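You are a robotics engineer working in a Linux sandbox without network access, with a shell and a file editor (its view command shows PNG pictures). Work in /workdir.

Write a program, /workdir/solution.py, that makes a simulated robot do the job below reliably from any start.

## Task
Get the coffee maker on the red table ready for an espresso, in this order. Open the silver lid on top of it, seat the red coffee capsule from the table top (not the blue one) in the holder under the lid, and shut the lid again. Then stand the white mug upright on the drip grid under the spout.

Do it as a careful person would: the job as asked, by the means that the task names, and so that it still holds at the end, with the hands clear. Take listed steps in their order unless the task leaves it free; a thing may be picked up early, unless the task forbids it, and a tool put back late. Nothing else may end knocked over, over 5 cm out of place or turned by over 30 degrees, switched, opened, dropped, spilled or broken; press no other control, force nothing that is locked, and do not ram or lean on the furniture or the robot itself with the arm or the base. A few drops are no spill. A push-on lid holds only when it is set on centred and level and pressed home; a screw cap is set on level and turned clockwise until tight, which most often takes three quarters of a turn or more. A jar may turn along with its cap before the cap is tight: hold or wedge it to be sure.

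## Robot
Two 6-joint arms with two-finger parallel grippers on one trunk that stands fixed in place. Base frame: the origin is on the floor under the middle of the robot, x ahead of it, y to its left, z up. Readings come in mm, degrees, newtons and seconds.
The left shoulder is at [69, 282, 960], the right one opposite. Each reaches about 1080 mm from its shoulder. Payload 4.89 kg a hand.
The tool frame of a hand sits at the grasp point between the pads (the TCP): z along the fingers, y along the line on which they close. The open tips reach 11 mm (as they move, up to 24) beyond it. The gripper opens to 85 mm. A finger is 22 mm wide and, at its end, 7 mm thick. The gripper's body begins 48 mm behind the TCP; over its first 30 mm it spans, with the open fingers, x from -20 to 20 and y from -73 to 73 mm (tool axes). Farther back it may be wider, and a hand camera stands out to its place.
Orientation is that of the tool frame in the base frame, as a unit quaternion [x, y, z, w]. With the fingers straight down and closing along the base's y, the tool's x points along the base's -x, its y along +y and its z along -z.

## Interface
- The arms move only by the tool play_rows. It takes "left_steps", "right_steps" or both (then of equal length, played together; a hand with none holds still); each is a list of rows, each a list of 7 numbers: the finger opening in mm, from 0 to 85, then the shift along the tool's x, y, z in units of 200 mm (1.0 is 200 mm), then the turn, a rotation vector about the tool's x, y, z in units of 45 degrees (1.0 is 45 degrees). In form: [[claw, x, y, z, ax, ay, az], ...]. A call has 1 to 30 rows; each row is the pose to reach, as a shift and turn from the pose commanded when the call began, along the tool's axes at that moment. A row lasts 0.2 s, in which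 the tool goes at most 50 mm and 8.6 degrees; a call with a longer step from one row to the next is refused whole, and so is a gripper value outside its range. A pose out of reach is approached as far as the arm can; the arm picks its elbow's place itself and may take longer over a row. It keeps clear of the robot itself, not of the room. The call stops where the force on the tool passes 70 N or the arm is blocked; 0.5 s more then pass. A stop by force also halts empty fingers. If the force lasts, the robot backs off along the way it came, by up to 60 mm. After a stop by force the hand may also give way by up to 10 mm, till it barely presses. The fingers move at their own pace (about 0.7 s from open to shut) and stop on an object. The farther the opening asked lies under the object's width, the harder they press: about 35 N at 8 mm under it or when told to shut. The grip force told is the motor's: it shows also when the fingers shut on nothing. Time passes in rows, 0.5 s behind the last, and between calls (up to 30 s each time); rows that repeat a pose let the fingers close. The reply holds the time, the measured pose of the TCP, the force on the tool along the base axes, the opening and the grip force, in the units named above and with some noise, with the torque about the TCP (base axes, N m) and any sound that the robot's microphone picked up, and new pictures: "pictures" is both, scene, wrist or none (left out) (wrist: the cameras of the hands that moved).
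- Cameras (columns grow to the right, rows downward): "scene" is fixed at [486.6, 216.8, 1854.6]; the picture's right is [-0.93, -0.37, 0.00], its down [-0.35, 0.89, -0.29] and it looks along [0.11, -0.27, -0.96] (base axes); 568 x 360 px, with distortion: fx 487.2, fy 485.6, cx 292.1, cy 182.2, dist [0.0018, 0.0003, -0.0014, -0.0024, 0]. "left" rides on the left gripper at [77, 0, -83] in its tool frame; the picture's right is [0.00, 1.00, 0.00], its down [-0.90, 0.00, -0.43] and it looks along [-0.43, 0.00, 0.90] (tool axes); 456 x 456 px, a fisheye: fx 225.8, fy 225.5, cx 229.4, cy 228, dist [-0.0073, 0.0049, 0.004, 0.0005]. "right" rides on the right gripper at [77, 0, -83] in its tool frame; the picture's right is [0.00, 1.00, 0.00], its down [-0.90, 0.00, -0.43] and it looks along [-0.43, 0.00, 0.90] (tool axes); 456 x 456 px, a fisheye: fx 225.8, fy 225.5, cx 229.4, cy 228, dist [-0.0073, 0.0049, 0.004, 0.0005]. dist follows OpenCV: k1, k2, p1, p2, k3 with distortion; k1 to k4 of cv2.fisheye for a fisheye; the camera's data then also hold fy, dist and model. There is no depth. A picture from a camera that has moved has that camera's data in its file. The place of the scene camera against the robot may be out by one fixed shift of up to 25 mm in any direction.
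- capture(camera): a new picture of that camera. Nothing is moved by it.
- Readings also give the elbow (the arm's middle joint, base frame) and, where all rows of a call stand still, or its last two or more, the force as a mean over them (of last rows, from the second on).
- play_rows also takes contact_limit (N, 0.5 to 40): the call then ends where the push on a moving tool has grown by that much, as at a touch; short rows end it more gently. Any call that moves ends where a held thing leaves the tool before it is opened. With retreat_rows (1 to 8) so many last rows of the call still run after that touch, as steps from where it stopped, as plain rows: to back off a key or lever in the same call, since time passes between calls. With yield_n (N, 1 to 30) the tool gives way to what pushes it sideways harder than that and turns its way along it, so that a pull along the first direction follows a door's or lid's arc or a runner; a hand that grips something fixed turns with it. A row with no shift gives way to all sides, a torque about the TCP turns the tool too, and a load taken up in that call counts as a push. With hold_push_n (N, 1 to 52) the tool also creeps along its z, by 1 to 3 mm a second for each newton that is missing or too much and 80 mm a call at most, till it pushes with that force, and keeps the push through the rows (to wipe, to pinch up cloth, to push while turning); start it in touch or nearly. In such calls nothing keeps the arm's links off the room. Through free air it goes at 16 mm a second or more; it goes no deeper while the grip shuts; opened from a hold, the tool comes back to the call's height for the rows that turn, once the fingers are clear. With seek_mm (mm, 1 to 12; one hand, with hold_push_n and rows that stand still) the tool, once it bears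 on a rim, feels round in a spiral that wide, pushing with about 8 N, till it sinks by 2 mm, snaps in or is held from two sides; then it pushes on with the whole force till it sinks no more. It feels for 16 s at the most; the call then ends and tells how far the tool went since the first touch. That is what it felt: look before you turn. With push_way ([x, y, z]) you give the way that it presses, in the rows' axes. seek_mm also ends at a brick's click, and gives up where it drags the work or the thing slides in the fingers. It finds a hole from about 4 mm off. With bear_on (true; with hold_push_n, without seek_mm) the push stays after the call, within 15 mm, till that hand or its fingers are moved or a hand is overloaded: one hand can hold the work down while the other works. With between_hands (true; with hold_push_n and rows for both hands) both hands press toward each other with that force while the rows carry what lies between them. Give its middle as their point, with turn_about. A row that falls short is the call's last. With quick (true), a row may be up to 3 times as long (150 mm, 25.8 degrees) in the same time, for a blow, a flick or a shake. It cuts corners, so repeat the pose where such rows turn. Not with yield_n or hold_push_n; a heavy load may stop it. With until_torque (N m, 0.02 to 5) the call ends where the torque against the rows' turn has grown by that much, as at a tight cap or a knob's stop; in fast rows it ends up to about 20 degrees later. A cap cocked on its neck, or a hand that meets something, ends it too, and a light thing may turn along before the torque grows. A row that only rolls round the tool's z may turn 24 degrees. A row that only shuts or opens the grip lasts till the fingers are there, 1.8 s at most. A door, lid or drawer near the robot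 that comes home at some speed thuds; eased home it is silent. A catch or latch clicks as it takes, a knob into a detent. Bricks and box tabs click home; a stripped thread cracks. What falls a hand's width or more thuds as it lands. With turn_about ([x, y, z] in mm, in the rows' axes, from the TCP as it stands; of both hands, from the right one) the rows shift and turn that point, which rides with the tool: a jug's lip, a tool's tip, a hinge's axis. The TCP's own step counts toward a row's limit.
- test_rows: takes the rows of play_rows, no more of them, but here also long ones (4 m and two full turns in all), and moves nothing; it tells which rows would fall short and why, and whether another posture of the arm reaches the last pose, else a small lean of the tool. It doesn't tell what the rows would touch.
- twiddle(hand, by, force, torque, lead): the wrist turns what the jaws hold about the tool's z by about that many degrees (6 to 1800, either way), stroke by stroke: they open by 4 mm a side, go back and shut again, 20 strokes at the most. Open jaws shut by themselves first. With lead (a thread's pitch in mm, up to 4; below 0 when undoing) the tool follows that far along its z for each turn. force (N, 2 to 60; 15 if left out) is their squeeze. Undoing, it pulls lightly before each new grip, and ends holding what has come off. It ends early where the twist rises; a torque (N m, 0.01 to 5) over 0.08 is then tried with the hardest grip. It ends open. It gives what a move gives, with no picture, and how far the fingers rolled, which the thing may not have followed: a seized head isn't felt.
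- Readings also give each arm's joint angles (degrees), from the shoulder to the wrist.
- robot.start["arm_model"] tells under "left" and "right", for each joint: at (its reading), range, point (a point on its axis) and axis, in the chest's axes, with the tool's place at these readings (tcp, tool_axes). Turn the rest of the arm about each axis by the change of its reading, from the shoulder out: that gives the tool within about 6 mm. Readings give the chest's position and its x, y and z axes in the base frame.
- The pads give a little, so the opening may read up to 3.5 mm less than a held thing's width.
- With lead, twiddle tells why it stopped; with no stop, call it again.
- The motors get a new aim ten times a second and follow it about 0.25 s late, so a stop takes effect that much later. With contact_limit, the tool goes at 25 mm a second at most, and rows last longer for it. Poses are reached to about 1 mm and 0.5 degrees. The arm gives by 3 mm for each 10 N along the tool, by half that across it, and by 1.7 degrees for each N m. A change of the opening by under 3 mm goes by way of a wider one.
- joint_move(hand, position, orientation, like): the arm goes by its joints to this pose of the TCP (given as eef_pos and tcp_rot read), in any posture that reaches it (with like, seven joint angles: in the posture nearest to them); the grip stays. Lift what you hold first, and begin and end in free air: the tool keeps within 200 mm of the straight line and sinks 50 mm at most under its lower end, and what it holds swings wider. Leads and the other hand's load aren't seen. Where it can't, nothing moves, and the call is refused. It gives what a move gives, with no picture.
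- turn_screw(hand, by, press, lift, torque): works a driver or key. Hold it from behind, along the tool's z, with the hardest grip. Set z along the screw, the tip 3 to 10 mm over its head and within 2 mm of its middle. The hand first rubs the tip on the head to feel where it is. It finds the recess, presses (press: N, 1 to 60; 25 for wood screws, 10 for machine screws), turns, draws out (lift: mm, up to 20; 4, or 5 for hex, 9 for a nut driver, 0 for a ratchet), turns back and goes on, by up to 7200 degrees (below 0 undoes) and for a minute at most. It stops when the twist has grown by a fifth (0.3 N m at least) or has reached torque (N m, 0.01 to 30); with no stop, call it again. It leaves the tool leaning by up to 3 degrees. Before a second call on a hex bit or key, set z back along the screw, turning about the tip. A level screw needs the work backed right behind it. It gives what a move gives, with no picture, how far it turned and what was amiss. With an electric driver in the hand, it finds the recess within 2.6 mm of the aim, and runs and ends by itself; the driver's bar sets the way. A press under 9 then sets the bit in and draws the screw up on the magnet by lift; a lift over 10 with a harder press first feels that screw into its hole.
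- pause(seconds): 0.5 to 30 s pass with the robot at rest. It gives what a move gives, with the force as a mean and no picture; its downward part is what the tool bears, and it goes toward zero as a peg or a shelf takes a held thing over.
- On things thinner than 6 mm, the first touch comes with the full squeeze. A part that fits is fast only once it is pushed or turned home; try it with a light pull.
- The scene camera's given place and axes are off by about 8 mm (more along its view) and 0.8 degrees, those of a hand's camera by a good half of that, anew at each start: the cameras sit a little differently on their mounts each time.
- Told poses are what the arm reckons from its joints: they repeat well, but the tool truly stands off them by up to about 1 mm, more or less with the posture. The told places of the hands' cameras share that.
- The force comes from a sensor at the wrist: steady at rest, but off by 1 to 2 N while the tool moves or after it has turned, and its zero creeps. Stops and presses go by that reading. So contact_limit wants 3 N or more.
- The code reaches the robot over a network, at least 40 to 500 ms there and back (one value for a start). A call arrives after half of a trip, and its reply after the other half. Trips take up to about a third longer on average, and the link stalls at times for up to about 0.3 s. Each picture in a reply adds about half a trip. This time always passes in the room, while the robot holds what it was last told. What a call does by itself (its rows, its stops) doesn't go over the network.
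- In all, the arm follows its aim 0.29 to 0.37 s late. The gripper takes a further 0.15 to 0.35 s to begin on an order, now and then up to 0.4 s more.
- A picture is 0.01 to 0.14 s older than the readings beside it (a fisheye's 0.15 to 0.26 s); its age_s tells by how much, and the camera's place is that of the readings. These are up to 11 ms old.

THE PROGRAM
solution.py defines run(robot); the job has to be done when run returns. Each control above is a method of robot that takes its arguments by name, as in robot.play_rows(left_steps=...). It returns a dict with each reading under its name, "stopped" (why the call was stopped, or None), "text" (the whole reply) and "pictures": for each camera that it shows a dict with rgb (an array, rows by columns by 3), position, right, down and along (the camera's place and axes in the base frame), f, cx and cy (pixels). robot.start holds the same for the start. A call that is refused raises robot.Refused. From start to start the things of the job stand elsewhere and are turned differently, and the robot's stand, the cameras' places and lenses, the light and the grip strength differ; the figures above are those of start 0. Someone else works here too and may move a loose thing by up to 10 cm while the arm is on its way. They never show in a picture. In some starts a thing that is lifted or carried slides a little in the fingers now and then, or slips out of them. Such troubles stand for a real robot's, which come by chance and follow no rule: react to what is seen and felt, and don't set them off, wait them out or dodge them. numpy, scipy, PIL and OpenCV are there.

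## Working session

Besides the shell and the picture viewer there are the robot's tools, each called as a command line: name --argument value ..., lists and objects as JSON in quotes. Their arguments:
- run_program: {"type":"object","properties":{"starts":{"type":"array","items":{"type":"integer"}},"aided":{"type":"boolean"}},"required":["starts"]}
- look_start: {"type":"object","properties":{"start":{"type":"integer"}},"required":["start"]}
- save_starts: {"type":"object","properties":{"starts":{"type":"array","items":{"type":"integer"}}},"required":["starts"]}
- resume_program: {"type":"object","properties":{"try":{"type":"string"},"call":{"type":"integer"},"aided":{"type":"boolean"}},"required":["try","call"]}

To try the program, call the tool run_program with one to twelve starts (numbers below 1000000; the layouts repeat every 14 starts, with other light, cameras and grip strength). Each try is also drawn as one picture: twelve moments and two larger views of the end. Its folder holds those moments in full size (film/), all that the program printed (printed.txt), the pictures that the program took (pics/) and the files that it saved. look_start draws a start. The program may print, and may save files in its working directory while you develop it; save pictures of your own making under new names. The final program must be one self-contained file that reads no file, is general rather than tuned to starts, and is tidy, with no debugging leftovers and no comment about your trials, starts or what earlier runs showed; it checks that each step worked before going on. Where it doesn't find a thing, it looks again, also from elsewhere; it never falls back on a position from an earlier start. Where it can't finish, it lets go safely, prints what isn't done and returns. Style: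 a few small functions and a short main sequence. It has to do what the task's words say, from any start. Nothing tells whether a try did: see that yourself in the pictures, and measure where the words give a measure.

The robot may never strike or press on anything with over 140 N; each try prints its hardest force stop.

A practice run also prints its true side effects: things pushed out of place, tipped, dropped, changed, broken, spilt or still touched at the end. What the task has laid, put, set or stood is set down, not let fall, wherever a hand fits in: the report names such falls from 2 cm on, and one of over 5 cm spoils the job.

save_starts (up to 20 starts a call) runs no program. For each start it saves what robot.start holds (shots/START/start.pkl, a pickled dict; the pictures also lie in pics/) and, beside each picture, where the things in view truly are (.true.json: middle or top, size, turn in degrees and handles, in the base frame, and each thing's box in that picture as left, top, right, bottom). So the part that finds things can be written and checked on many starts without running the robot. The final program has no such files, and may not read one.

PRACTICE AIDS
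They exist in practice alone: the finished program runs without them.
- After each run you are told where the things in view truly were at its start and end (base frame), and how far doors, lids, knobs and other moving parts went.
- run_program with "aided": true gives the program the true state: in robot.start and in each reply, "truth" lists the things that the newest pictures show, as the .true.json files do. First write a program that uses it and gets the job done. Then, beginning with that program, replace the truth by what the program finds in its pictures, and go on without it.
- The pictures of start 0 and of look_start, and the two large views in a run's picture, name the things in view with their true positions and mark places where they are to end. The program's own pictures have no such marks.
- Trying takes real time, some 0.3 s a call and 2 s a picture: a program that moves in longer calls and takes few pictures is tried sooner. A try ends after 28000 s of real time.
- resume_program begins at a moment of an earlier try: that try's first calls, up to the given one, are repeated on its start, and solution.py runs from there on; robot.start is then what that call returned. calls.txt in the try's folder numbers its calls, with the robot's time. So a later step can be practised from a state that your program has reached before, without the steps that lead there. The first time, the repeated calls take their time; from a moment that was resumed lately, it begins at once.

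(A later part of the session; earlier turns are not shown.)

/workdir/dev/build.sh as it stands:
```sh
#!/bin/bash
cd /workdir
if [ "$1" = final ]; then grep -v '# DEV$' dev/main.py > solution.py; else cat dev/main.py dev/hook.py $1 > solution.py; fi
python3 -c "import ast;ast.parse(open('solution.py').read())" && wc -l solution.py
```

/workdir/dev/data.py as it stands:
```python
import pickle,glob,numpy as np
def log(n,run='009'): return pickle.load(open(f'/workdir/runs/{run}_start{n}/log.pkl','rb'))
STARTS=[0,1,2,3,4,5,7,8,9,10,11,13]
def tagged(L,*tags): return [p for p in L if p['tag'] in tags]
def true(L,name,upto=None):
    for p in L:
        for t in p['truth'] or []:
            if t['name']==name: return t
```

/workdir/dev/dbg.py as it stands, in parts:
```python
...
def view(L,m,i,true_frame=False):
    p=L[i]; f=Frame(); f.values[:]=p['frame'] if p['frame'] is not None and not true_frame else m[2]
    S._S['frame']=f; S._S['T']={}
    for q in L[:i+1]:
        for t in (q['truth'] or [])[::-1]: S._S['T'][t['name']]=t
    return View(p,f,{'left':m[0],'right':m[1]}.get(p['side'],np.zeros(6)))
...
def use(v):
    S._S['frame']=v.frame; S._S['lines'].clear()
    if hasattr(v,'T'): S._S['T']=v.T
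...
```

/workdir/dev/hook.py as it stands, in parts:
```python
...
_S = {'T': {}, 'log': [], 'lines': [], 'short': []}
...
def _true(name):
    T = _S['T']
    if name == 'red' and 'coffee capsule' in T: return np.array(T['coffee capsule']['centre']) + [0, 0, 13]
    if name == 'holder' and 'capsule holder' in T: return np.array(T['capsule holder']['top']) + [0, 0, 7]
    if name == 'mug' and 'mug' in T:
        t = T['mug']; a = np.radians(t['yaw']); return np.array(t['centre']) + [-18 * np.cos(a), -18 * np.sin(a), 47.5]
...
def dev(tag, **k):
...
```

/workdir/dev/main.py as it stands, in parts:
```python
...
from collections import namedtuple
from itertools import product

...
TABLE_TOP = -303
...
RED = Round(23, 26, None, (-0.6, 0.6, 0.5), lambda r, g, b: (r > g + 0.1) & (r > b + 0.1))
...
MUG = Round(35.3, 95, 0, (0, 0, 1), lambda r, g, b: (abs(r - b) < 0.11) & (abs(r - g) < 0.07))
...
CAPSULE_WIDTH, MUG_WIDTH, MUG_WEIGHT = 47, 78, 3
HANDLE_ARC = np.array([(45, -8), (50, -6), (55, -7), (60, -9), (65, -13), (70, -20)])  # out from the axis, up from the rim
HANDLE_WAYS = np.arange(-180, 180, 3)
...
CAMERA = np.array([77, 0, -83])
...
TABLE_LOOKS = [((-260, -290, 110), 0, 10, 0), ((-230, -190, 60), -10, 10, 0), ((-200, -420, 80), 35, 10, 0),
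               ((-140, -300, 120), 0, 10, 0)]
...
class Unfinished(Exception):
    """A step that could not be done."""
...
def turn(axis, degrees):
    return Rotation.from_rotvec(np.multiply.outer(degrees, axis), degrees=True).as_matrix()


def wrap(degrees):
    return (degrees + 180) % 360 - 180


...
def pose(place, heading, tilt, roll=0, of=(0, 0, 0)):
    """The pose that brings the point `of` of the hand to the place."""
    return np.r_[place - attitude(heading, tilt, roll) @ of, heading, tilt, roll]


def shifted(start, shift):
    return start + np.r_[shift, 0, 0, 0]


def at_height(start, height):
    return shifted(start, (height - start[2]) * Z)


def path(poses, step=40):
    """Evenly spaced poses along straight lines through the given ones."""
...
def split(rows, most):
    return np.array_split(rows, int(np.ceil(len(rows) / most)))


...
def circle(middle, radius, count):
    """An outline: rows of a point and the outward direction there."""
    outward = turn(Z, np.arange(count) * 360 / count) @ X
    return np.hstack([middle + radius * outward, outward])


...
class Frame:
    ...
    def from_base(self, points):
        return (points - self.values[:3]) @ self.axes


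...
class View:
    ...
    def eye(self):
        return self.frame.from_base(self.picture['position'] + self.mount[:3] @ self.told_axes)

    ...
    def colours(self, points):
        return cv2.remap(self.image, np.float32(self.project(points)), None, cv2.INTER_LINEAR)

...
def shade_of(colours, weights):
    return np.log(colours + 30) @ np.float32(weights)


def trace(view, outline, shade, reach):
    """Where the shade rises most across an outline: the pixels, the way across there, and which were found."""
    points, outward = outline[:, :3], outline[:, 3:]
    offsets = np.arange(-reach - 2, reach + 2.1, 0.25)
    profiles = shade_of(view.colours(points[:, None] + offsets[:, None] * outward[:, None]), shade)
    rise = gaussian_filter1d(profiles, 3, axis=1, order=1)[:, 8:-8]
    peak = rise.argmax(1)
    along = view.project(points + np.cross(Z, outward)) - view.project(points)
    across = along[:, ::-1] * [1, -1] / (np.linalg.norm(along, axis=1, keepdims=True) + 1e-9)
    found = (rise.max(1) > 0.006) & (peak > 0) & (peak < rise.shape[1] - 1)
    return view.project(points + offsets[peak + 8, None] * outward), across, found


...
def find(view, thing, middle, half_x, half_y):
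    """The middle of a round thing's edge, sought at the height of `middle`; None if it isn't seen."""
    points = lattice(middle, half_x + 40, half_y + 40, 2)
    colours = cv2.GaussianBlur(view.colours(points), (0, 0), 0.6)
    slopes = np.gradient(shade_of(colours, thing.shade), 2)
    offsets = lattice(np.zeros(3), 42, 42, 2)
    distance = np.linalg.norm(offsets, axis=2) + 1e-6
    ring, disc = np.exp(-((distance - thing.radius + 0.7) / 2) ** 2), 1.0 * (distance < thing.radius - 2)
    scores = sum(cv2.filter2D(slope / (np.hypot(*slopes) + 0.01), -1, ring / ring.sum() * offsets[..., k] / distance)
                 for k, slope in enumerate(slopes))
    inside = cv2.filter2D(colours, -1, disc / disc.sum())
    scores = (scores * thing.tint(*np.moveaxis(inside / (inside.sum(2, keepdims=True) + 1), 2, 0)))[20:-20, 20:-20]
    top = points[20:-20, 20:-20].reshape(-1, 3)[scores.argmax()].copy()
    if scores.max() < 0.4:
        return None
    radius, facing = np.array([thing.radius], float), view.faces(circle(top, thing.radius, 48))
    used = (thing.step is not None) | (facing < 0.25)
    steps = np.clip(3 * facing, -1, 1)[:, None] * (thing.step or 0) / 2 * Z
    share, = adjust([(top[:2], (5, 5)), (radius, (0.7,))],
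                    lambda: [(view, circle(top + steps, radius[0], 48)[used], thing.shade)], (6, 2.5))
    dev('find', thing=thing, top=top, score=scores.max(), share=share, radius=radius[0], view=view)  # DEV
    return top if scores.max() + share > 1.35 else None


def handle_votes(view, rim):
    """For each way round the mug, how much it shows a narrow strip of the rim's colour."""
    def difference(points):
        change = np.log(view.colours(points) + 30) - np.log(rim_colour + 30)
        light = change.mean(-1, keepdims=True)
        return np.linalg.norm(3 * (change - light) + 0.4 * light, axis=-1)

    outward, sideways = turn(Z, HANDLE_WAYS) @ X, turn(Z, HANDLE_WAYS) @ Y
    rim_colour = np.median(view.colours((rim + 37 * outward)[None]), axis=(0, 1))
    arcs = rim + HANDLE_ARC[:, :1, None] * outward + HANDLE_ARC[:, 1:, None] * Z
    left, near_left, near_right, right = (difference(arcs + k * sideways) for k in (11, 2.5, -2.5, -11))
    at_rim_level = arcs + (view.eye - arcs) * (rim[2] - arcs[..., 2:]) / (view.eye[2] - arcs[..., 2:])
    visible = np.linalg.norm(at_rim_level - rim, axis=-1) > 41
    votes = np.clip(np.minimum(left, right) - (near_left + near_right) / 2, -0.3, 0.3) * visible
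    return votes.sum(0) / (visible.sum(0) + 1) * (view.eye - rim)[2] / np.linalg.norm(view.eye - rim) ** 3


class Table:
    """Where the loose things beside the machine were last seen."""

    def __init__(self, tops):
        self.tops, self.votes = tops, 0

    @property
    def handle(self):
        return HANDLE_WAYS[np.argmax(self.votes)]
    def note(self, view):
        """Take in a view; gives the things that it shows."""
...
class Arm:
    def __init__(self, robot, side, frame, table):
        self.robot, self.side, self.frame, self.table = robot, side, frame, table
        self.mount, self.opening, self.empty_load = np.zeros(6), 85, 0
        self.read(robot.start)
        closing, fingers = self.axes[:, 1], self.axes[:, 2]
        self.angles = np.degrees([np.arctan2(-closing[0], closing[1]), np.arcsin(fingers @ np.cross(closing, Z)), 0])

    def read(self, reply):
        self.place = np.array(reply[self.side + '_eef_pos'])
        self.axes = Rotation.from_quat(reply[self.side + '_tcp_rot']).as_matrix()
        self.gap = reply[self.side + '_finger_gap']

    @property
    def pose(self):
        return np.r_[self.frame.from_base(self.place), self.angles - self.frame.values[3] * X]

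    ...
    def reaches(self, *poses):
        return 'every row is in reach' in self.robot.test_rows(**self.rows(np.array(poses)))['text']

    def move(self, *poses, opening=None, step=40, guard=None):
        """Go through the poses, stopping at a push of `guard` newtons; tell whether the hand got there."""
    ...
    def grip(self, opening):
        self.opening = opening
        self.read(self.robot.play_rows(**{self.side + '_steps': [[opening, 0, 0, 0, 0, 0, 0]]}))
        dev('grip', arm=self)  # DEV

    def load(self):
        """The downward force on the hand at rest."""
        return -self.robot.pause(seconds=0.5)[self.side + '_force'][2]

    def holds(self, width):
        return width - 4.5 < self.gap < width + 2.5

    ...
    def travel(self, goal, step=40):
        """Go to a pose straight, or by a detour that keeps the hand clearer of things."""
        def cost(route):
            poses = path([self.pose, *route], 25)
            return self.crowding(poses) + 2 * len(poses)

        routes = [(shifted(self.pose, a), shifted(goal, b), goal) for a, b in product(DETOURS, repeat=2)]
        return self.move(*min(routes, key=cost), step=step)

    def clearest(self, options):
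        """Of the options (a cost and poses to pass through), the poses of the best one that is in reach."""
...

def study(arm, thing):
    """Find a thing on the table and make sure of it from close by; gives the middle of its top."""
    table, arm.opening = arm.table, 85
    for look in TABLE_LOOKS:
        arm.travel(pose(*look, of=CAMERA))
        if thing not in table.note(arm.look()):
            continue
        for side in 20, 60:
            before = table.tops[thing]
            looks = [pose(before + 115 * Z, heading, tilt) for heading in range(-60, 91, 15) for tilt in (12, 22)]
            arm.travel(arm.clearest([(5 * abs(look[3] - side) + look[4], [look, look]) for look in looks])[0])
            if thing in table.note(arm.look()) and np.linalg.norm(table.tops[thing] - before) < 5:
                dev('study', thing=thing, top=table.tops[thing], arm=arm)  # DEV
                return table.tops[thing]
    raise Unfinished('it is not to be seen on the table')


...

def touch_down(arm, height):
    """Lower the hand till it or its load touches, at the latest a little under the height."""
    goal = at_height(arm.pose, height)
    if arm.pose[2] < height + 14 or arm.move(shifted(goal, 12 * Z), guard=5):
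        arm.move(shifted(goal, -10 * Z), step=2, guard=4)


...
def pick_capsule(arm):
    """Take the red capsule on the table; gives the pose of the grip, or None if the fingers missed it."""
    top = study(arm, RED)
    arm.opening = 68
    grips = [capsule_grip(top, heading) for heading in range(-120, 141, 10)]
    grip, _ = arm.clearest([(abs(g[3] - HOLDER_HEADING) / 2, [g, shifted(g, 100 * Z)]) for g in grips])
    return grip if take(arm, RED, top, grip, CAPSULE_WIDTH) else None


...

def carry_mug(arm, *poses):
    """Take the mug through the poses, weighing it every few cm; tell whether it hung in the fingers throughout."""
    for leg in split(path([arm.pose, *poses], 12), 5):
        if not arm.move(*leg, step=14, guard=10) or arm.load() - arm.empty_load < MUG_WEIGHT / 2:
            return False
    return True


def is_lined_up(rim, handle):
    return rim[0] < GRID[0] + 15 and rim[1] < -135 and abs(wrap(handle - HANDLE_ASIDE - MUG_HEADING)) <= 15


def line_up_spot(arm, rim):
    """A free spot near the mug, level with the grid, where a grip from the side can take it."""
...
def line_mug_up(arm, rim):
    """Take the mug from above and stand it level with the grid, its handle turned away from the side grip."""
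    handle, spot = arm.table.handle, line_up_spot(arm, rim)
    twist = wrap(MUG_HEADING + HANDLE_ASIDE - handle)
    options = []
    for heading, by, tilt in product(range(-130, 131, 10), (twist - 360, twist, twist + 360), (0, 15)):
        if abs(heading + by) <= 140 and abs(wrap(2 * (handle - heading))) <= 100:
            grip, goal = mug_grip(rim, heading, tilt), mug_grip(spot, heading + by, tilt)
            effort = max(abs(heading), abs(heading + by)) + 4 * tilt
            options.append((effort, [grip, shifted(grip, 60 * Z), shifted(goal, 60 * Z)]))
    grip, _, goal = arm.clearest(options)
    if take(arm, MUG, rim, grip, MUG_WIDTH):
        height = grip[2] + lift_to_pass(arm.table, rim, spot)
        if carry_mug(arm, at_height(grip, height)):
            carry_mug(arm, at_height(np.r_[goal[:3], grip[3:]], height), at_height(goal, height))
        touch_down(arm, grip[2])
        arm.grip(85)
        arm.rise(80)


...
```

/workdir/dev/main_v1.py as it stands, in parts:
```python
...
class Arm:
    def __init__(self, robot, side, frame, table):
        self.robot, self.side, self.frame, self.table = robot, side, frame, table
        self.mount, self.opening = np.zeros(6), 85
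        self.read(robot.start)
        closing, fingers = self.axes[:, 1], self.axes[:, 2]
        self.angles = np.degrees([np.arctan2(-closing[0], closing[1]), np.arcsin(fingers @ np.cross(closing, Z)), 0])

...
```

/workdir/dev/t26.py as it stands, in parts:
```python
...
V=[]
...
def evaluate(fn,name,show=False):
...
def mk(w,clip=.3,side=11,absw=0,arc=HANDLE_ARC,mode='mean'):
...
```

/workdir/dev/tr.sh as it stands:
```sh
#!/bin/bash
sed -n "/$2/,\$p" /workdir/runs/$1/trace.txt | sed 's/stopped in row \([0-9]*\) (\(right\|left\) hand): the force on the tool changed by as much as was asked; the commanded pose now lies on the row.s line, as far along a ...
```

View /workdir/v/a.png

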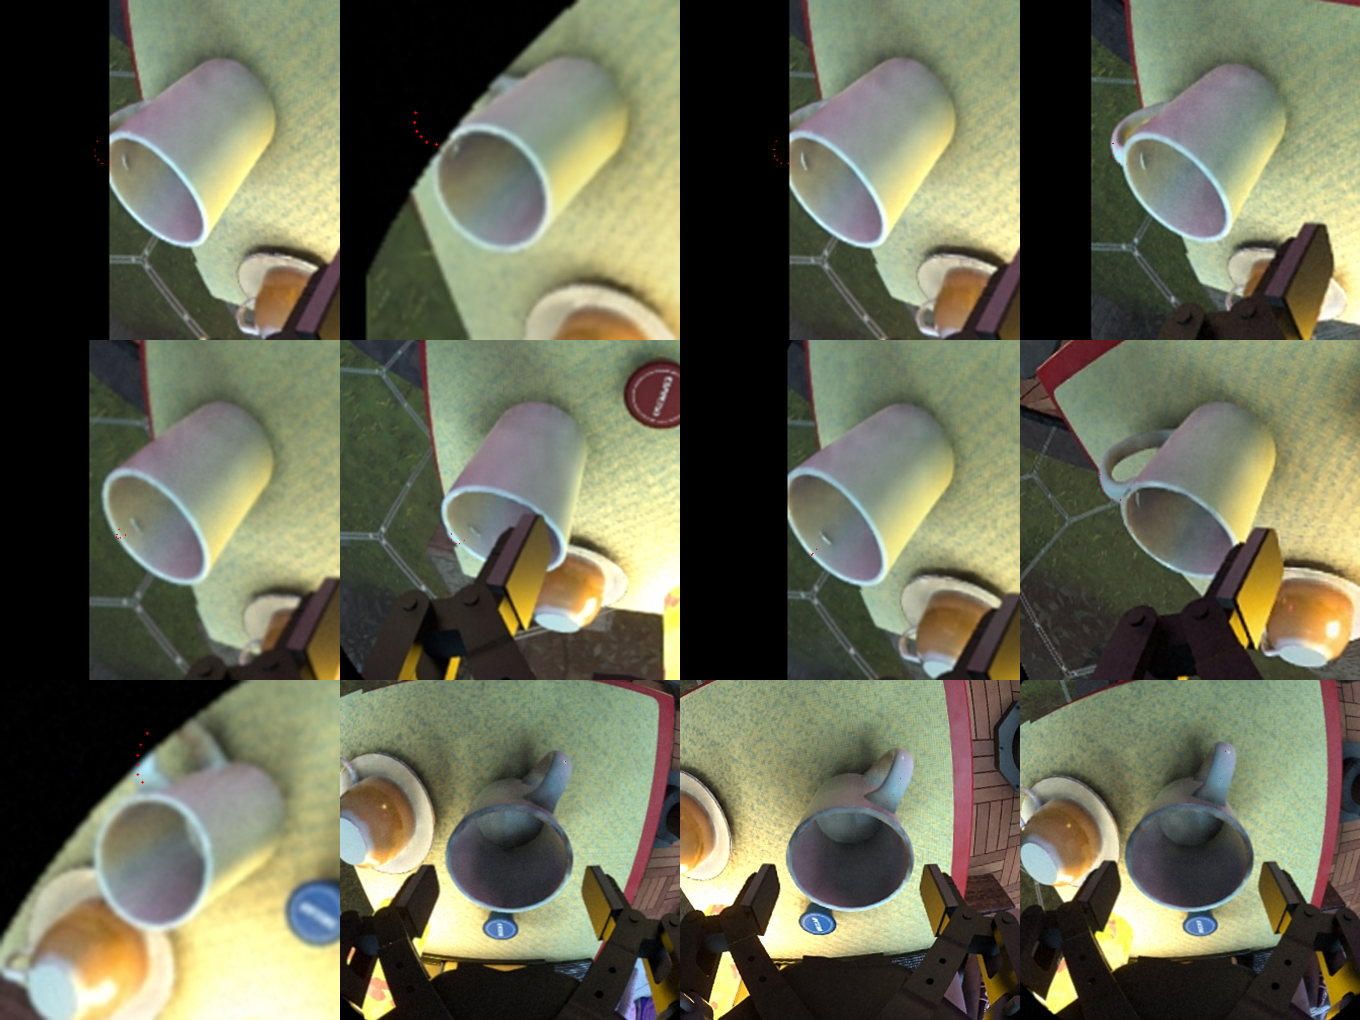

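View /workdir/v/b.png

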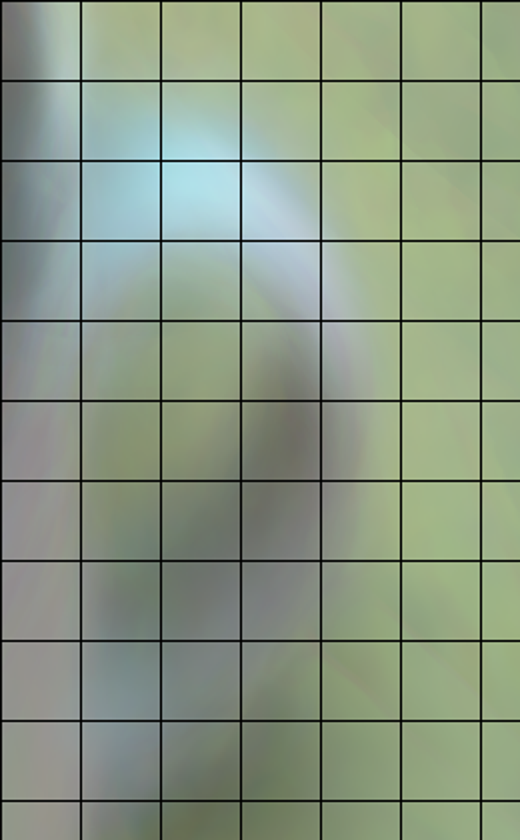

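```bash
cd /workdir/dev; cat > t28.py <<'E'
from t26 import *
import t26
t26.V[:]=[x for x in V if (x[2].eye-x[3])[2]/np.linalg.norm(x[2].eye-x[3])>.68]
A1=np.array([(45,-12),(50,-11),(55,-11),(60,-14),(65,-18),(69,-24)]); A2=A1[1:5]
for arc in A1,A2:
  for w in (-1,0,1),(-.8,0,1),(-.5,-.5,1):
    for side in 11,13:
      for absw in 0,.5:
        evaluate(mk(w,.15,side,absw,arc,'max'),f'{len(arc)} {w} {side} {absw}')
fn=mk((-1,0,1),.15,12,.5,A1,'max'); evaluate(fn,'x',5)
print(np.percentile([wrap(HANDLE_WAYS[fn(v,r).argmax()]-y) for d,i,v,r,y in t26.V],[0,2,10,50,90,98,100]))
E
python3 t28.py
```

```text
6 (-1, 0, 1) 11 0 close 83 wrong 0 pct [0.01, 0.06, 0.07, 0.17, 0.61, 0.78]
6 (-1, 0, 1) 11 0 far 74 wrong 2 pct [-0.18, -0.06, 0.12, 0.22, 0.45, 0.77]
6 (-1, 0, 1) 11 0.5 close 83 wrong 0 pct [0.06, 0.07, 0.24, 0.63, 1.12, 1.62]
6 (-1, 0, 1) 11 0.5 far 74 wrong 1 pct [-0.16, 0.29, 0.38, 0.52, 0.86, 1.15]
6 (-1, 0, 1) 13 0 close 83 wrong 0 pct [0.03, 0.05, 0.07, 0.17, 0.51, 0.78]
6 (-1, 0, 1) 13 0 far 74 wrong 2 pct [-0.32, -0.09, 0.05, 0.09, 0.42, 0.74]
6 (-1, 0, 1) 13 0.5 close 83 wrong 0 pct [0.05, 0.06, 0.44, 0.67, 1.01, 1.58]
6 (-1, 0, 1) 13 0.5 far 74 wrong 1 pct [-0.15, 0.22, 0.28, 0.51, 0.78, 1.11]
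6 (-0.8, 0, 1) 11 0 close 83 wrong 1 pct [-0.03, 0.05, 0.07, 0.16, 0.63, 0.82]
6 (-0.8, 0, 1) 11 0 far 74 wrong 2 pct [-0.17, -0.07, 0.11, 0.21, 0.54, 0.83]
6 (-0.8, 0, 1) 11 0.5 close 83 wrong 0 pct [0.06, 0.07, 0.33, 0.76, 1.24, 1.68]
6 (-0.8, 0, 1) 11 0.5 far 74 wrong 1 pct [-1.03, 0.19, 0.5, 0.66, 0.87, 1.26]
6 (-0.8, 0, 1) 13 0 close 83 wrong 0 pct [0.03, 0.05, 0.07, 0.15, 0.63, 0.82]
6 (-0.8, 0, 1) 13 0 far 74 wrong 2 pct [-0.36, -0.12, 0.07, 0.08, 0.51, 0.79]
6 (-0.8, 0, 1) 13 0.5 close 83 wrong 0 pct [0.06, 0.07, 0.55, 0.75, 1.2, 1.62]
6 (-0.8, 0, 1) 13 0.5 far 74 wrong 2 pct [-1.06, 0.09, 0.4, 0.48, 0.76, 1.23]
6 (-0.5, -0.5, 1) 11 0 close 83 wrong 0 pct [0.01, 0.02, 0.07, 0.14, 0.56, 0.8]
6 (-0.5, -0.5, 1) 11 0 far 74 wrong 3 pct [-0.16, -0.1, 0.16, 0.31, 0.48, 0.77]
6 (-0.5, -0.5, 1) 11 0.5 close 83 wrong 0 pct [0.01, 0.05, 0.17, 0.64, 1.04, 1.54]
6 (-0.5, -0.5, 1) 11 0.5 far 74 wrong 0 pct [0.02, 0.36, 0.47, 0.64, 0.85, 1.1]
6 (-0.5, -0.5, 1) 13 0 close 83 wrong 1 pct [-0.04, 0.02, 0.07, 0.12, 0.55, 0.79]
6 (-0.5, -0.5, 1) 13 0 far 74 wrong 5 pct [-0.42, -0.13, -0.0, 0.13, 0.46, 0.71]
6 (-0.5, -0.5, 1) 13 0.5 close 83 wrong 1 pct [-0.05, 0.06, 0.33, 0.69, 0.98, 1.5]
6 (-0.5, -0.5, 1) 13 0.5 far 74 wrong 1 pct [-0.01, 0.28, 0.35, 0.45, 0.76, 1.01]
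4 (-1, 0, 1) 11 0 close 83 wrong 1 pct [-0.02, 0.06, 0.06, 0.16, 0.56, 0.77]
4 (-1, 0, 1) 11 0 far 74 wrong 2 pct [-0.19, -0.05, 0.08, 0.11, 0.45, 0.71]
4 (-1, 0, 1) 11 0.5 close 83 wrong 0 pct [0.06, 0.06, 0.21, 0.5, 1.01, 1.55]
4 (-1, 0, 1) 11 0.5 far 74 wrong 1 pct [-0.13, 0.21, 0.28, 0.52, 0.81, 1.04]
4 (-1, 0, 1) 13 0 close 83 wrong 0 pct [0.0, 0.03, 0.06, 0.22, 0.57, 0.77]
4 (-1, 0, 1) 13 0 far 74 wrong 2 pct [-0.27, -0.12, 0.0, 0.0, 0.34, 0.68]
4 (-1, 0, 1) 13 0.5 close 83 wrong 0 pct [0.04, 0.06, 0.31, 0.59, 1.03, 1.54]
4 (-1, 0, 1) 13 0.5 far 74 wrong 1 pct [-0.15, 0.15, 0.21, 0.5, 0.75, 0.96]
4 (-0.8, 0, 1) 11 0 close 83 wrong 0 pct [0.0, 0.04, 0.06, 0.16, 0.6, 0.79]
4 (-0.8, 0, 1) 11 0 far 74 wrong 2 pct [-0.27, -0.07, 0.06, 0.1, 0.53, 0.78]
4 (-0.8, 0, 1) 11 0.5 close 83 wrong 0 pct [0.06, 0.06, 0.38, 0.79, 1.2, 1.59]
4 (-0.8, 0, 1) 11 0.5 far 74 wrong 1 pct [-0.99, 0.19, 0.52, 0.58, 0.81, 1.16]
4 (-0.8, 0, 1) 13 0 close 83 wrong 0 pct [0.0, 0.0, 0.06, 0.15, 0.57, 0.79]
4 (-0.8, 0, 1) 13 0 far 74 wrong 2 pct [-0.34, -0.12, 0.0, 0.0, 0.44, 0.73]
4 (-0.8, 0, 1) 13 0.5 close 83 wrong 0 pct [0.06, 0.06, 0.51, 0.77, 1.18, 1.58]
4 (-0.8, 0, 1) 13 0.5 far 74 wrong 2 pct [-1.03, 0.11, 0.39, 0.47, 0.74, 1.11]
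4 (-0.5, -0.5, 1) 11 0 close 83 wrong 0 pct [0.0, 0.03, 0.07, 0.17, 0.55, 0.79]
4 (-0.5, -0.5, 1) 11 0 far 74 wrong 2 pct [-0.16, -0.06, 0.14, 0.18, 0.48, 0.71]
4 (-0.5, -0.5, 1) 11 0.5 close 83 wrong 0 pct [0.01, 0.05, 0.2, 0.55, 1.04, 1.55]
4 (-0.5, -0.5, 1) 11 0.5 far 74 wrong 1 pct [-0.04, 0.33, 0.44, 0.6, 0.89, 1.02]
4 (-0.5, -0.5, 1) 13 0 close 83 wrong 1 pct [-0.03, 0.03, 0.06, 0.13, 0.55, 0.75]
4 (-0.5, -0.5, 1) 13 0 far 74 wrong 2 pct [-0.36, -0.11, 0.0, 0.06, 0.49, 0.63]
4 (-0.5, -0.5, 1) 13 0.5 close 83 wrong 1 pct [-0.03, 0.06, 0.33, 0.61, 0.98, 1.45]
4 (-0.5, -0.5, 1) 13 0.5 far 74 wrong 1 pct [-0.05, 0.24, 0.37, 0.44, 0.75, 0.9]
x close 83 wrong 0 pct [0.04, 0.06, 0.37, 0.63, 1.05, 1.58]
    0.00 0.12 0.12 014_start20 18 -129.0 54 [-13. -76. 106.]
    0.01 0.13 0.12 012_start6 18 -129.0 57 [-16. -80. 115.]
    0.01 0.13 0.12 013_start17 18 -119.0 81 [ -4. -72. 107.]
    0.01 0.13 0.12 014_start17 30 -118.0 84 [-16. -70. 102.]
    0.04 0.07 0.03 013_start25 23 -63.0 -87 [-26.  77. 114.]
x far 74 wrong 1 pct [-0.16, 0.23, 0.32, 0.53, 0.83, 1.13]
[-6. -4. -3.  0.  3.  4. 84.]
```

```bash
cd /workdir/dev; cat > t29.py <<'E'
from t26 import *
import t26
t26.V[:]=[x for x in V if (x[2].eye-x[3])[2]/np.linalg.norm(x[2].eye-x[3])>.68]
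A1=np.array([(45,-12),(50,-11),(55,-11),(60,-14),(65,-18),(69,-24)])
def mk2(w,absw,lo,hi,tol):
    def fn(v,rim):
        arcs = rim + A1[:, :1, None] * outward + A1[:, 1:, None] * Z
        f=lambda p: shade_of(v.colours(p),w)
        l,c,r=(f(arcs+k*sideways) for k in (11,0,-11))
        rimf=np.median(f((rim+37*outward)[None]))
        lev = arcs + (v.eye - arcs) * (rim[2] - arcs[..., 2:]) / (v.eye[2] - arcs[..., 2:])
        vis = np.linalg.norm(lev - rim, axis=-1) > 41
        vo=np.clip(c-np.maximum(l,r),lo,hi)-absw*np.clip(abs(c-rimf)-tol,0,.3)
        return (vo*vis).sum(0)/(vis.sum(0)+1)
    return fn
for w in (-1,0,1),(-.5,-.5,1),(-.7,-.2,1):
  for absw,tol in (.5,0),(1,.1),(.7,.05):
    evaluate(mk2(w,absw,-.15,.15,tol),f'{w} {absw} {tol}')
fn=mk2((-1,0,1),.5,-.15,.15,0); evaluate(fn,'x',5)
E
python3 t29.py
```

```text
(-1, 0, 1) 0.5 0 close 83 wrong 0 pct [0.12, 0.13, 0.5, 0.76, 1.01, 1.74]
(-1, 0, 1) 0.5 0 far 74 wrong 7 pct [-0.3, -0.26, -0.22, 0.11, 0.7, 1.49]
(-1, 0, 1) 1 0.1 close 83 wrong 0 pct [0.09, 0.17, 0.52, 0.7, 1.21, 1.83]
(-1, 0, 1) 1 0.1 far 74 wrong 7 pct [-0.28, -0.23, -0.15, 0.05, 0.42, 1.04]
(-1, 0, 1) 0.7 0.05 close 83 wrong 0 pct [0.05, 0.13, 0.5, 0.66, 1.17, 1.77]
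(-1, 0, 1) 0.7 0.05 far 74 wrong 8 pct [-0.39, -0.3, -0.26, -0.0, 0.52, 1.31]
(-0.5, -0.5, 1) 0.5 0 close 83 wrong 0 pct [0.08, 0.21, 0.51, 0.72, 1.02, 1.51]
(-0.5, -0.5, 1) 0.5 0 far 74 wrong 3 pct [-0.24, -0.04, 0.08, 0.35, 0.74, 1.15]
(-0.5, -0.5, 1) 1 0.1 close 83 wrong 0 pct [0.14, 0.2, 0.41, 0.71, 1.05, 1.45]
(-0.5, -0.5, 1) 1 0.1 far 74 wrong 2 pct [-0.21, -0.09, 0.26, 0.35, 0.64, 0.96]
(-0.5, -0.5, 1) 0.7 0.05 close 83 wrong 0 pct [0.08, 0.21, 0.51, 0.73, 1.03, 1.52]
(-0.5, -0.5, 1) 0.7 0.05 far 74 wrong 2 pct [-0.23, -0.05, 0.09, 0.28, 0.65, 0.95]
(-0.7, -0.2, 1) 0.5 0 close 83 wrong 0 pct [0.08, 0.36, 0.49, 0.62, 1.16, 1.82]
(-0.7, -0.2, 1) 0.5 0 far 74 wrong 2 pct [-1.13, -0.11, 0.07, 0.14, 0.72, 1.41]
(-0.7, -0.2, 1) 1 0.1 close 83 wrong 0 pct [0.09, 0.25, 0.54, 0.66, 1.13, 1.8]
(-0.7, -0.2, 1) 1 0.1 far 74 wrong 3 pct [-0.99, -0.15, 0.05, 0.14, 0.48, 1.02]
(-0.7, -0.2, 1) 0.7 0.05 close 83 wrong 0 pct [0.1, 0.35, 0.5, 0.61, 1.07, 1.8]
(-0.7, -0.2, 1) 0.7 0.05 far 74 wrong 4 pct [-1.21, -0.17, 0.01, 0.09, 0.6, 1.21]
x close 83 wrong 0 pct [0.12, 0.13, 0.5, 0.76, 1.01, 1.74]
    0.01 0.02 0.01 013_start25 23 -63.0 -87 [-26.  77. 114.]
    0.01 0.05 0.04 014_start31 18 -119.0 -24 [-73.  30.  97.]
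    0.01 0.02 0.00 014_start21 18 -96.0 -69 [-12.  79. 100.]
    0.03 0.10 0.07 014_start30 18 -14.0 -33 [-52.  52.  98.]
    0.05 0.07 0.02 011_start6 13 -129.0 -39 [-83.  70. 129.]
x far 74 wrong 7 pct [-0.3, -0.26, -0.22, 0.11, 0.7, 1.49]
```

```bash
cd /workdir/dev; python3 - <<'E'
s=open('main.py').read()
a=s.index("def handle_votes("); b=s.index("class Table:")
s=s[:a]+'''def is_still_there(view, thing, top):
    """Check a thing's place by its edge, or, from too low to see that, by the tint of its side."""
    seen = find(view, thing, top, 110, 110)
    if seen is not None:
        return np.linalg.norm(seen - top) < 8
    side = circle(top - 0.6 * thing.height * Z, thing.radius / 2, 12)
    return has_tint(view.colours(side[None, :, :3]), thing).mean() > 0.7


def handle_votes(view, rim):
    """For each way round the mug, how much it shows a narrow strip as blue as the rim; steep views count most."""
    def blueness(points):
        return shade_of(view.colours(points), (-0.5, -0.5, 1))

    outward, sideways = turn(Z, HANDLE_WAYS) @ X, turn(Z, HANDLE_WAYS) @ Y
    arcs = rim + HANDLE_ARC[:, :1, None] * outward + HANDLE_ARC[:, 1:, None] * Z
    left, strip, right = (blueness(arcs + k * sideways) for k in (11, 0, -11))
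    unlike_rim = abs(strip - np.median(blueness((rim + 37 * outward)[None])))
    votes = np.clip(strip - np.maximum(left, right), -0.15, 0.15) - 0.5 * np.minimum(unlike_rim, 0.3)
    at_rim_level = arcs + (view.eye - arcs) * (rim[2] - arcs[..., 2:]) / (view.eye[2] - arcs[..., 2:])
    visible = np.linalg.norm(at_rim_level - rim, axis=-1) > 41
    sight = view.eye - rim
    return (votes * visible).sum(0) / (visible.sum(0) + 1) * sight[2] ** 4 / np.linalg.norm(sight) ** 5


'''+s[b:]
s=s.replace("HANDLE_ARC = np.array([(45, -8), (50, -6), (55, -7), (60, -9), (65, -13), (70, -20)])  # out from the axis, up from the rim",
 "HANDLE_ARC = np.array([(45, -12), (50, -11), (55, -11), (60, -14), (65, -18), (69, -24)])  # from the rim's middle")
s=s.replace('''def trace(view''','''def has_tint(colours, thing):
    return thing.tint(*np.moveaxis(colours / (colours.sum(-1, keepdims=True) + 1), -1, 0))


def trace(view''',1)
s=s.replace('''    inside = cv2.filter2D(colours, -1, disc / disc.sum())
    scores = (scores * thing.tint(*np.moveaxis(inside / (inside.sum(2, keepdims=True) + 1), 2, 0)))[20:-20, 20:-20]
''','''    scores = (scores * has_tint(cv2.filter2D(colours, -1, disc / disc.sum()), thing))[20:-20, 20:-20]
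''')
s=s.replace("self.mount, self.opening, self.empty_load = np.zeros(6), 85, 0","self.mount, self.opening = np.zeros(6), 85\n        self.close_headings = cycle((-10, 50, 20, 80, -40))")
s=s.replace("from itertools import product","from itertools import cycle, product")
s=s.replace('''        self.gap = reply[self.side + '_finger_gap']
''','''        self.gap, self.load = reply[self.side + '_finger_gap'], -reply[self.side + '_force'][2]
''')
a=s.index("    def load(self):"); b=s.index("    def holds(self")
s=s[:a]+s[b:]
s=s.replace('''        return self.move(*min(routes, key=cost), step=step)
''','''        routes.sort(key=cost)
        return self.move(*next((route for route in routes if self.reaches(*route)), routes[0]), step=step)
''')
a=s.index("def study(arm"); b=s.index("def touch_down(")
s=s[:a]+'''def look_closely(arm, thing):
    """Look at a thing from just above, each time from another side; tell whether it is seen."""
    wanted = next(arm.close_headings)
    looks = [pose(arm.table.tops[thing] + 115 * Z, *angles) for angles in product(range(-55, 96, 15), (12, 22))]
    arm.travel(arm.clearest([(5 * abs(look[3] - wanted) + look[4], [look, look]) for look in looks])[0])
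    return thing in arm.table.note(arm.look())


def study(arm, thing):
    """Find a thing on the table and make sure of it from close by; gives the middle of its top."""
    table, arm.opening = arm.table, 85
    for look in TABLE_LOOKS:
        arm.travel(pose(*look, of=CAMERA))
        first = table.note(arm.look()).get(thing)
        if first is None:
            continue
        seen = [look_closely(arm, thing), look_closely(arm, thing)]
        if any(seen) and np.linalg.norm(table.tops[thing] - first) < 5:
            dev('study', thing=thing, top=table.tops[thing], arm=arm)  # DEV
            return table.tops[thing]
    raise Unfinished('it is not to be seen on the table')


def take(arm, thing, grip, width):
    """Come down on a thing, looking once more on the way, and close the fingers; tell whether they hold it."""
    opening = arm.opening
    if (arm.travel(at_height(grip, TABLE_TOP + 135)) and arm.move(shifted(grip, 35 * Z), guard=6)
            and is_still_there(arm.look(), thing, arm.table.tops[thing]) and arm.move(grip, step=4, guard=5)):
        arm.grip(width - 12)
        if arm.holds(width):
            del arm.table.tops[thing]
            return True
        arm.grip(opening)
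    arm.move(at_height(arm.pose, TABLE_TOP + 150), step=20)
    return False


'''+s[b:]
s=s.replace("take(arm, RED, top, grip,","take(arm, RED, grip,").replace("take(arm, MUG, rim, grip,","take(arm, MUG, grip,")
a=s.index("def carry_mug(arm"); b=s.index("def is_lined_up(")
s=s[:a]+'''def carry_mug(arm, *poses):
    """Take the mug through the poses; tell whether it hung in the fingers throughout.

    Every few cm its weight is felt. Where that seems low, a small dip shows whether it has slid down."""
    for leg in split(path([arm.pose, *poses], 12), 5):
        if not arm.move(*leg, step=14, guard=10):
            return False
        if arm.load < 0.7 * MUG_WEIGHT and not arm.move(shifted(leg[-1], -5 * Z), leg[-1], step=2, guard=4):
            return False
    return True


'''+s[b:]
open('main.py','w').write(s)
E
./build.sh; cat > t30.py <<'E'
from dbg import *
import os,collections
C=collections.Counter()
for d in sorted(glob.glob('../runs/01[1-9]_start*')):
    L,m=load(d.split('/')[-1]); prev=None
    for i,p in enumerate(L):
        if p['side']!='right' or i<11: continue
        v=view(L,m,i)
        if v.eye[2]<-190 and S._true('red') is not None and v.eye[2]<-205:
            S._S['T']={}; view(L,m,i-1); before=v.frame.from_base(S._true('red')); view(L,m,i); now=v.frame.from_base(S._true('red'))
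            if now[2]>-200: continue
            before[2]=-277; use(v); r=is_still_there(v,RED,before); fnd=find(v,RED,before,110,110) is not None
            side = circle(before - 0.6 * 26 * Z, 23 / 2, 12); fr=has_tint(v.colours(side[None, :, :3]), RED).mean()
            print(d[8:],i,'moved %.0f'%np.linalg.norm((now-before)[:2]),r,'found',fnd,'tint %.2f'%fr)
E
python3 t30.py
```

```text
871 solution.py
011_start0 14 moved 0 True found True tint 1.00
011_start6 14 moved 0 True found False tint 1.00
012_start0 13 moved 0 True found True tint 1.00
012_start6 13 moved 0 True found False tint 1.00
012_start8 13 moved 0 True found False tint 1.00
013_start15 13 moved 0 True found False tint 1.00
013_start16 13 moved 0 True found False tint 1.00
013_start17 13 moved 0 True found True tint 0.92
013_start18 13 moved 0 True found True tint 1.00
013_start19 13 moved 94 False found True tint 0.00
013_start19 18 moved 0 True found False tint 1.00
013_start21 13 moved 0 True found False tint 1.00
013_start23 13 moved 0 True found True tint 0.92
013_start24 13 moved 0 True found True tint 1.00
013_start25 13 moved 61 False found True tint 0.00
013_start25 18 moved 0 True found False tint 1.00
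013_start26 13 moved 99 False found False tint 0.00
013_start26 18 moved 0 True found True tint 1.00
013_start27 13 moved 0 True found True tint 0.92
013_start28 13 moved 0 True found True tint 1.00
014_start15 13 moved 0 True found False tint 1.00
014_start17 13 moved 0 True found True tint 0.92
014_start20 13 moved 0 True found False tint 1.00
014_start21 13 moved 0 True found False tint 1.00
014_start29 13 moved 84 False found False tint 0.00
014_start29 20 moved 0 True found False tint 1.00
014_start30 13 moved 0 True found False tint 1.00
014_start31 13 moved 0 True found False tint 1.00
014_start32 13 moved 64 False found False tint 0.00
014_start32 16 moved 0 True found False tint 1.00
```

```bash
cd /workdir/dev; ./tr.sh 014_start29 'DONE open' | sed -n '1,/DONE seat/p' | grep -v 'find mug' | tail -36 | cut -c1-150
```

```text
 145 load [0.1, 0.5, 0.4]
 147 grip right 35 35.2
 148 grip right 68 68.0
 151 move right [ -38.9 -169.2 -153. 10. 37. 0. ] off [ 0.2 0.1 -0. ] gap 68.0 F [0.2, 0.7, -1.0] 
 154 move right [-169.1 -290.6 41.8 0. 10. 0. ] off [ 0.7 -0.6 0.1] gap 85.2 F [-0.6, 1.3, -1.6] 
 154 find red [ 24.4 -107.4 -277. ] score 0.74 share 1.00 r 23.0 OK err [ 4.8 -1.3 0.5] pic 14
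 154 clearest [ 24.4 -107.4 -162. 75. 22. 0. ] [ 24.4 -107.4 -162. 75. 22. 0. ] cost 101
 160 move right [ 24.1 -107.4 -162.1 75. 22. 0. ] off [-0.3 0. -0.1] gap 85.2 F [0.9, 0.8, 3.7] 
 160 find red [ 19. -105.6 -277. ] score 0.54 share 0.91 r 23.0 OK err [-0.6 0.6 0.5] pic 15
 160 clearest [ 19. -105.6 -162. 90. 22. 0. ] [ 19. -105.6 -162. 90. 22. 0. ] cost 53
 164 move right [ 18.2 -109.8 -159.5 90. 22. 0. ] off [-0.7 -4.2 2.5] gap 85.2 F [1.4, 1.0, 4.4] 
 170 move right [-141.2 -206.5 -9.3 -10. 10. 0. ] off [-0.1 -0.9 -1. ] gap 85.2 F [-0.8, 1.3, -1.6] 
 170 find red [ 22.7 -107.7 -277. ] score 0.72 share 1.00 r 23.1 OK err [ 3.1 -1.6 0.5] pic 17
 170 clearest [ 22.7 -107.7 -162. 75. 22. 0. ] [ 22.7 -107.7 -162. 75. 22. 0. ] cost 102
 176 move right [ 22.8 -108.4 -162.2 75. 22. 0. ] off [ 0.1 -0.7 -0.2] gap 85.2 F [1.0, 1.0, 3.9] 
 176 clearest [ 22.7 -107.7 -162. 75. 22. 0. ] [ 22.7 -107.7 -162. 75. 22. 0. ] cost 102
 180 move right [ 23. -107.7 -161.7 75. 22. 0. ] off [ 0.3 -0. 0.3] gap 85.2 F [0.9, 0.6, 3.7] 
 180 find red [ 19. -105.3 -277. ] score 0.54 share 0.84 r 23.0 OK err [-0.6 0.9 0.5] pic 19
 180 red [ 19. -105.] [-0.6 0.9]
 180 clearest [ 18.3 -109.1 -268.6 80. 37. 0. ] [ 18.3 -109.1 -168.6 80. 37. 0. ] cost 93
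 184 move right [ 18. -108.9 -167.5 80. 37. 0. ] off [-0.3 0.2 0.5] gap 68.0 F [1.4, 1.0, 4.0] 
 188 move right [ 18.2 -109. -234.3 80. 37. 0. ] off [-0.1 0.1 -0.7] gap 68.0 F [0.0, 0.5, 0.0] guard 6 
 192 move right [ 18.2 -109. -268.1 80. 37. 0. ] off [-0.1 0.1 0.5] gap 68.0 F [0.7, -0.3, 0.0] guard 5 
 193 load [0.2, 0.1, -0.1]
 195 grip right 35 46.0
 198 move right [ 18.3 -108.9 -168.1 80. 37. 0. ] off [ 0.1 0.1 -0.3] gap 46.0 F [0.6, 0.0, -1.2] held [11.3 0.1 19.5] tilt 0
 202 move right [ -93.8 -171.4 0.7 14. 37. 0. ] off [ 0.9 -0.5 0.3] gap 46.0 F [-1.0, -0.6, -4.4] held [12. -0.2 20. ] tilt 1
 212 move right [-79.2 -0.8 -4.4 14. 37. 0. ] off [ 0.5 0.1 -0.8] gap 46.0 F [-0.7, -0.1, 0.1] guard 8 held [11.5 -0.6 20.3] tilt 1
 214 move right [-79.2 -0.9 -19.5 14. 37. 0. ] off [ 0. -0.1 0.1] gap 46.0 F [0.0, -0.1, 0.2] guard 5 held [10.6 0.4 19.6] tilt 1
 216 move right [-79.2 -0.9 -27.3 14. 37. 0. ] off [ 0. -0.1 14.3] gap 46.0 F [0.4, 0.3, 1.0] guard 4 stopped in row 8: T held [10.8 -0.4 19.6] tilt 1
 218 grip right 60 60.1
 220 move right [-89.3 -0.8 13.2 14. 37. 0. ] off [-0.1 0.1 0.5] gap 60.1 F [-0.4, 0.1, -1.0] 
 223 move right [-125.3 -25.1 57.7 22. 28. 0. ] off [ 0.5 -0.1 -0.2] gap 84.8 F [0.3, 0.7, 0.5] 
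 223 find red [-77. -0.9 -39. ] score 0.77 share 1.00 r 22.8 OK err [ 0.2 -0.2 1.5] pic 21
 227 move right [-251.5 -329.6 100.2 0. 10. 0. ] off [-1.5 0.4 0.2] gap 84.8 F [-1.1, 1.3, -1.7] 
 227 DONE seat the red capsule
```

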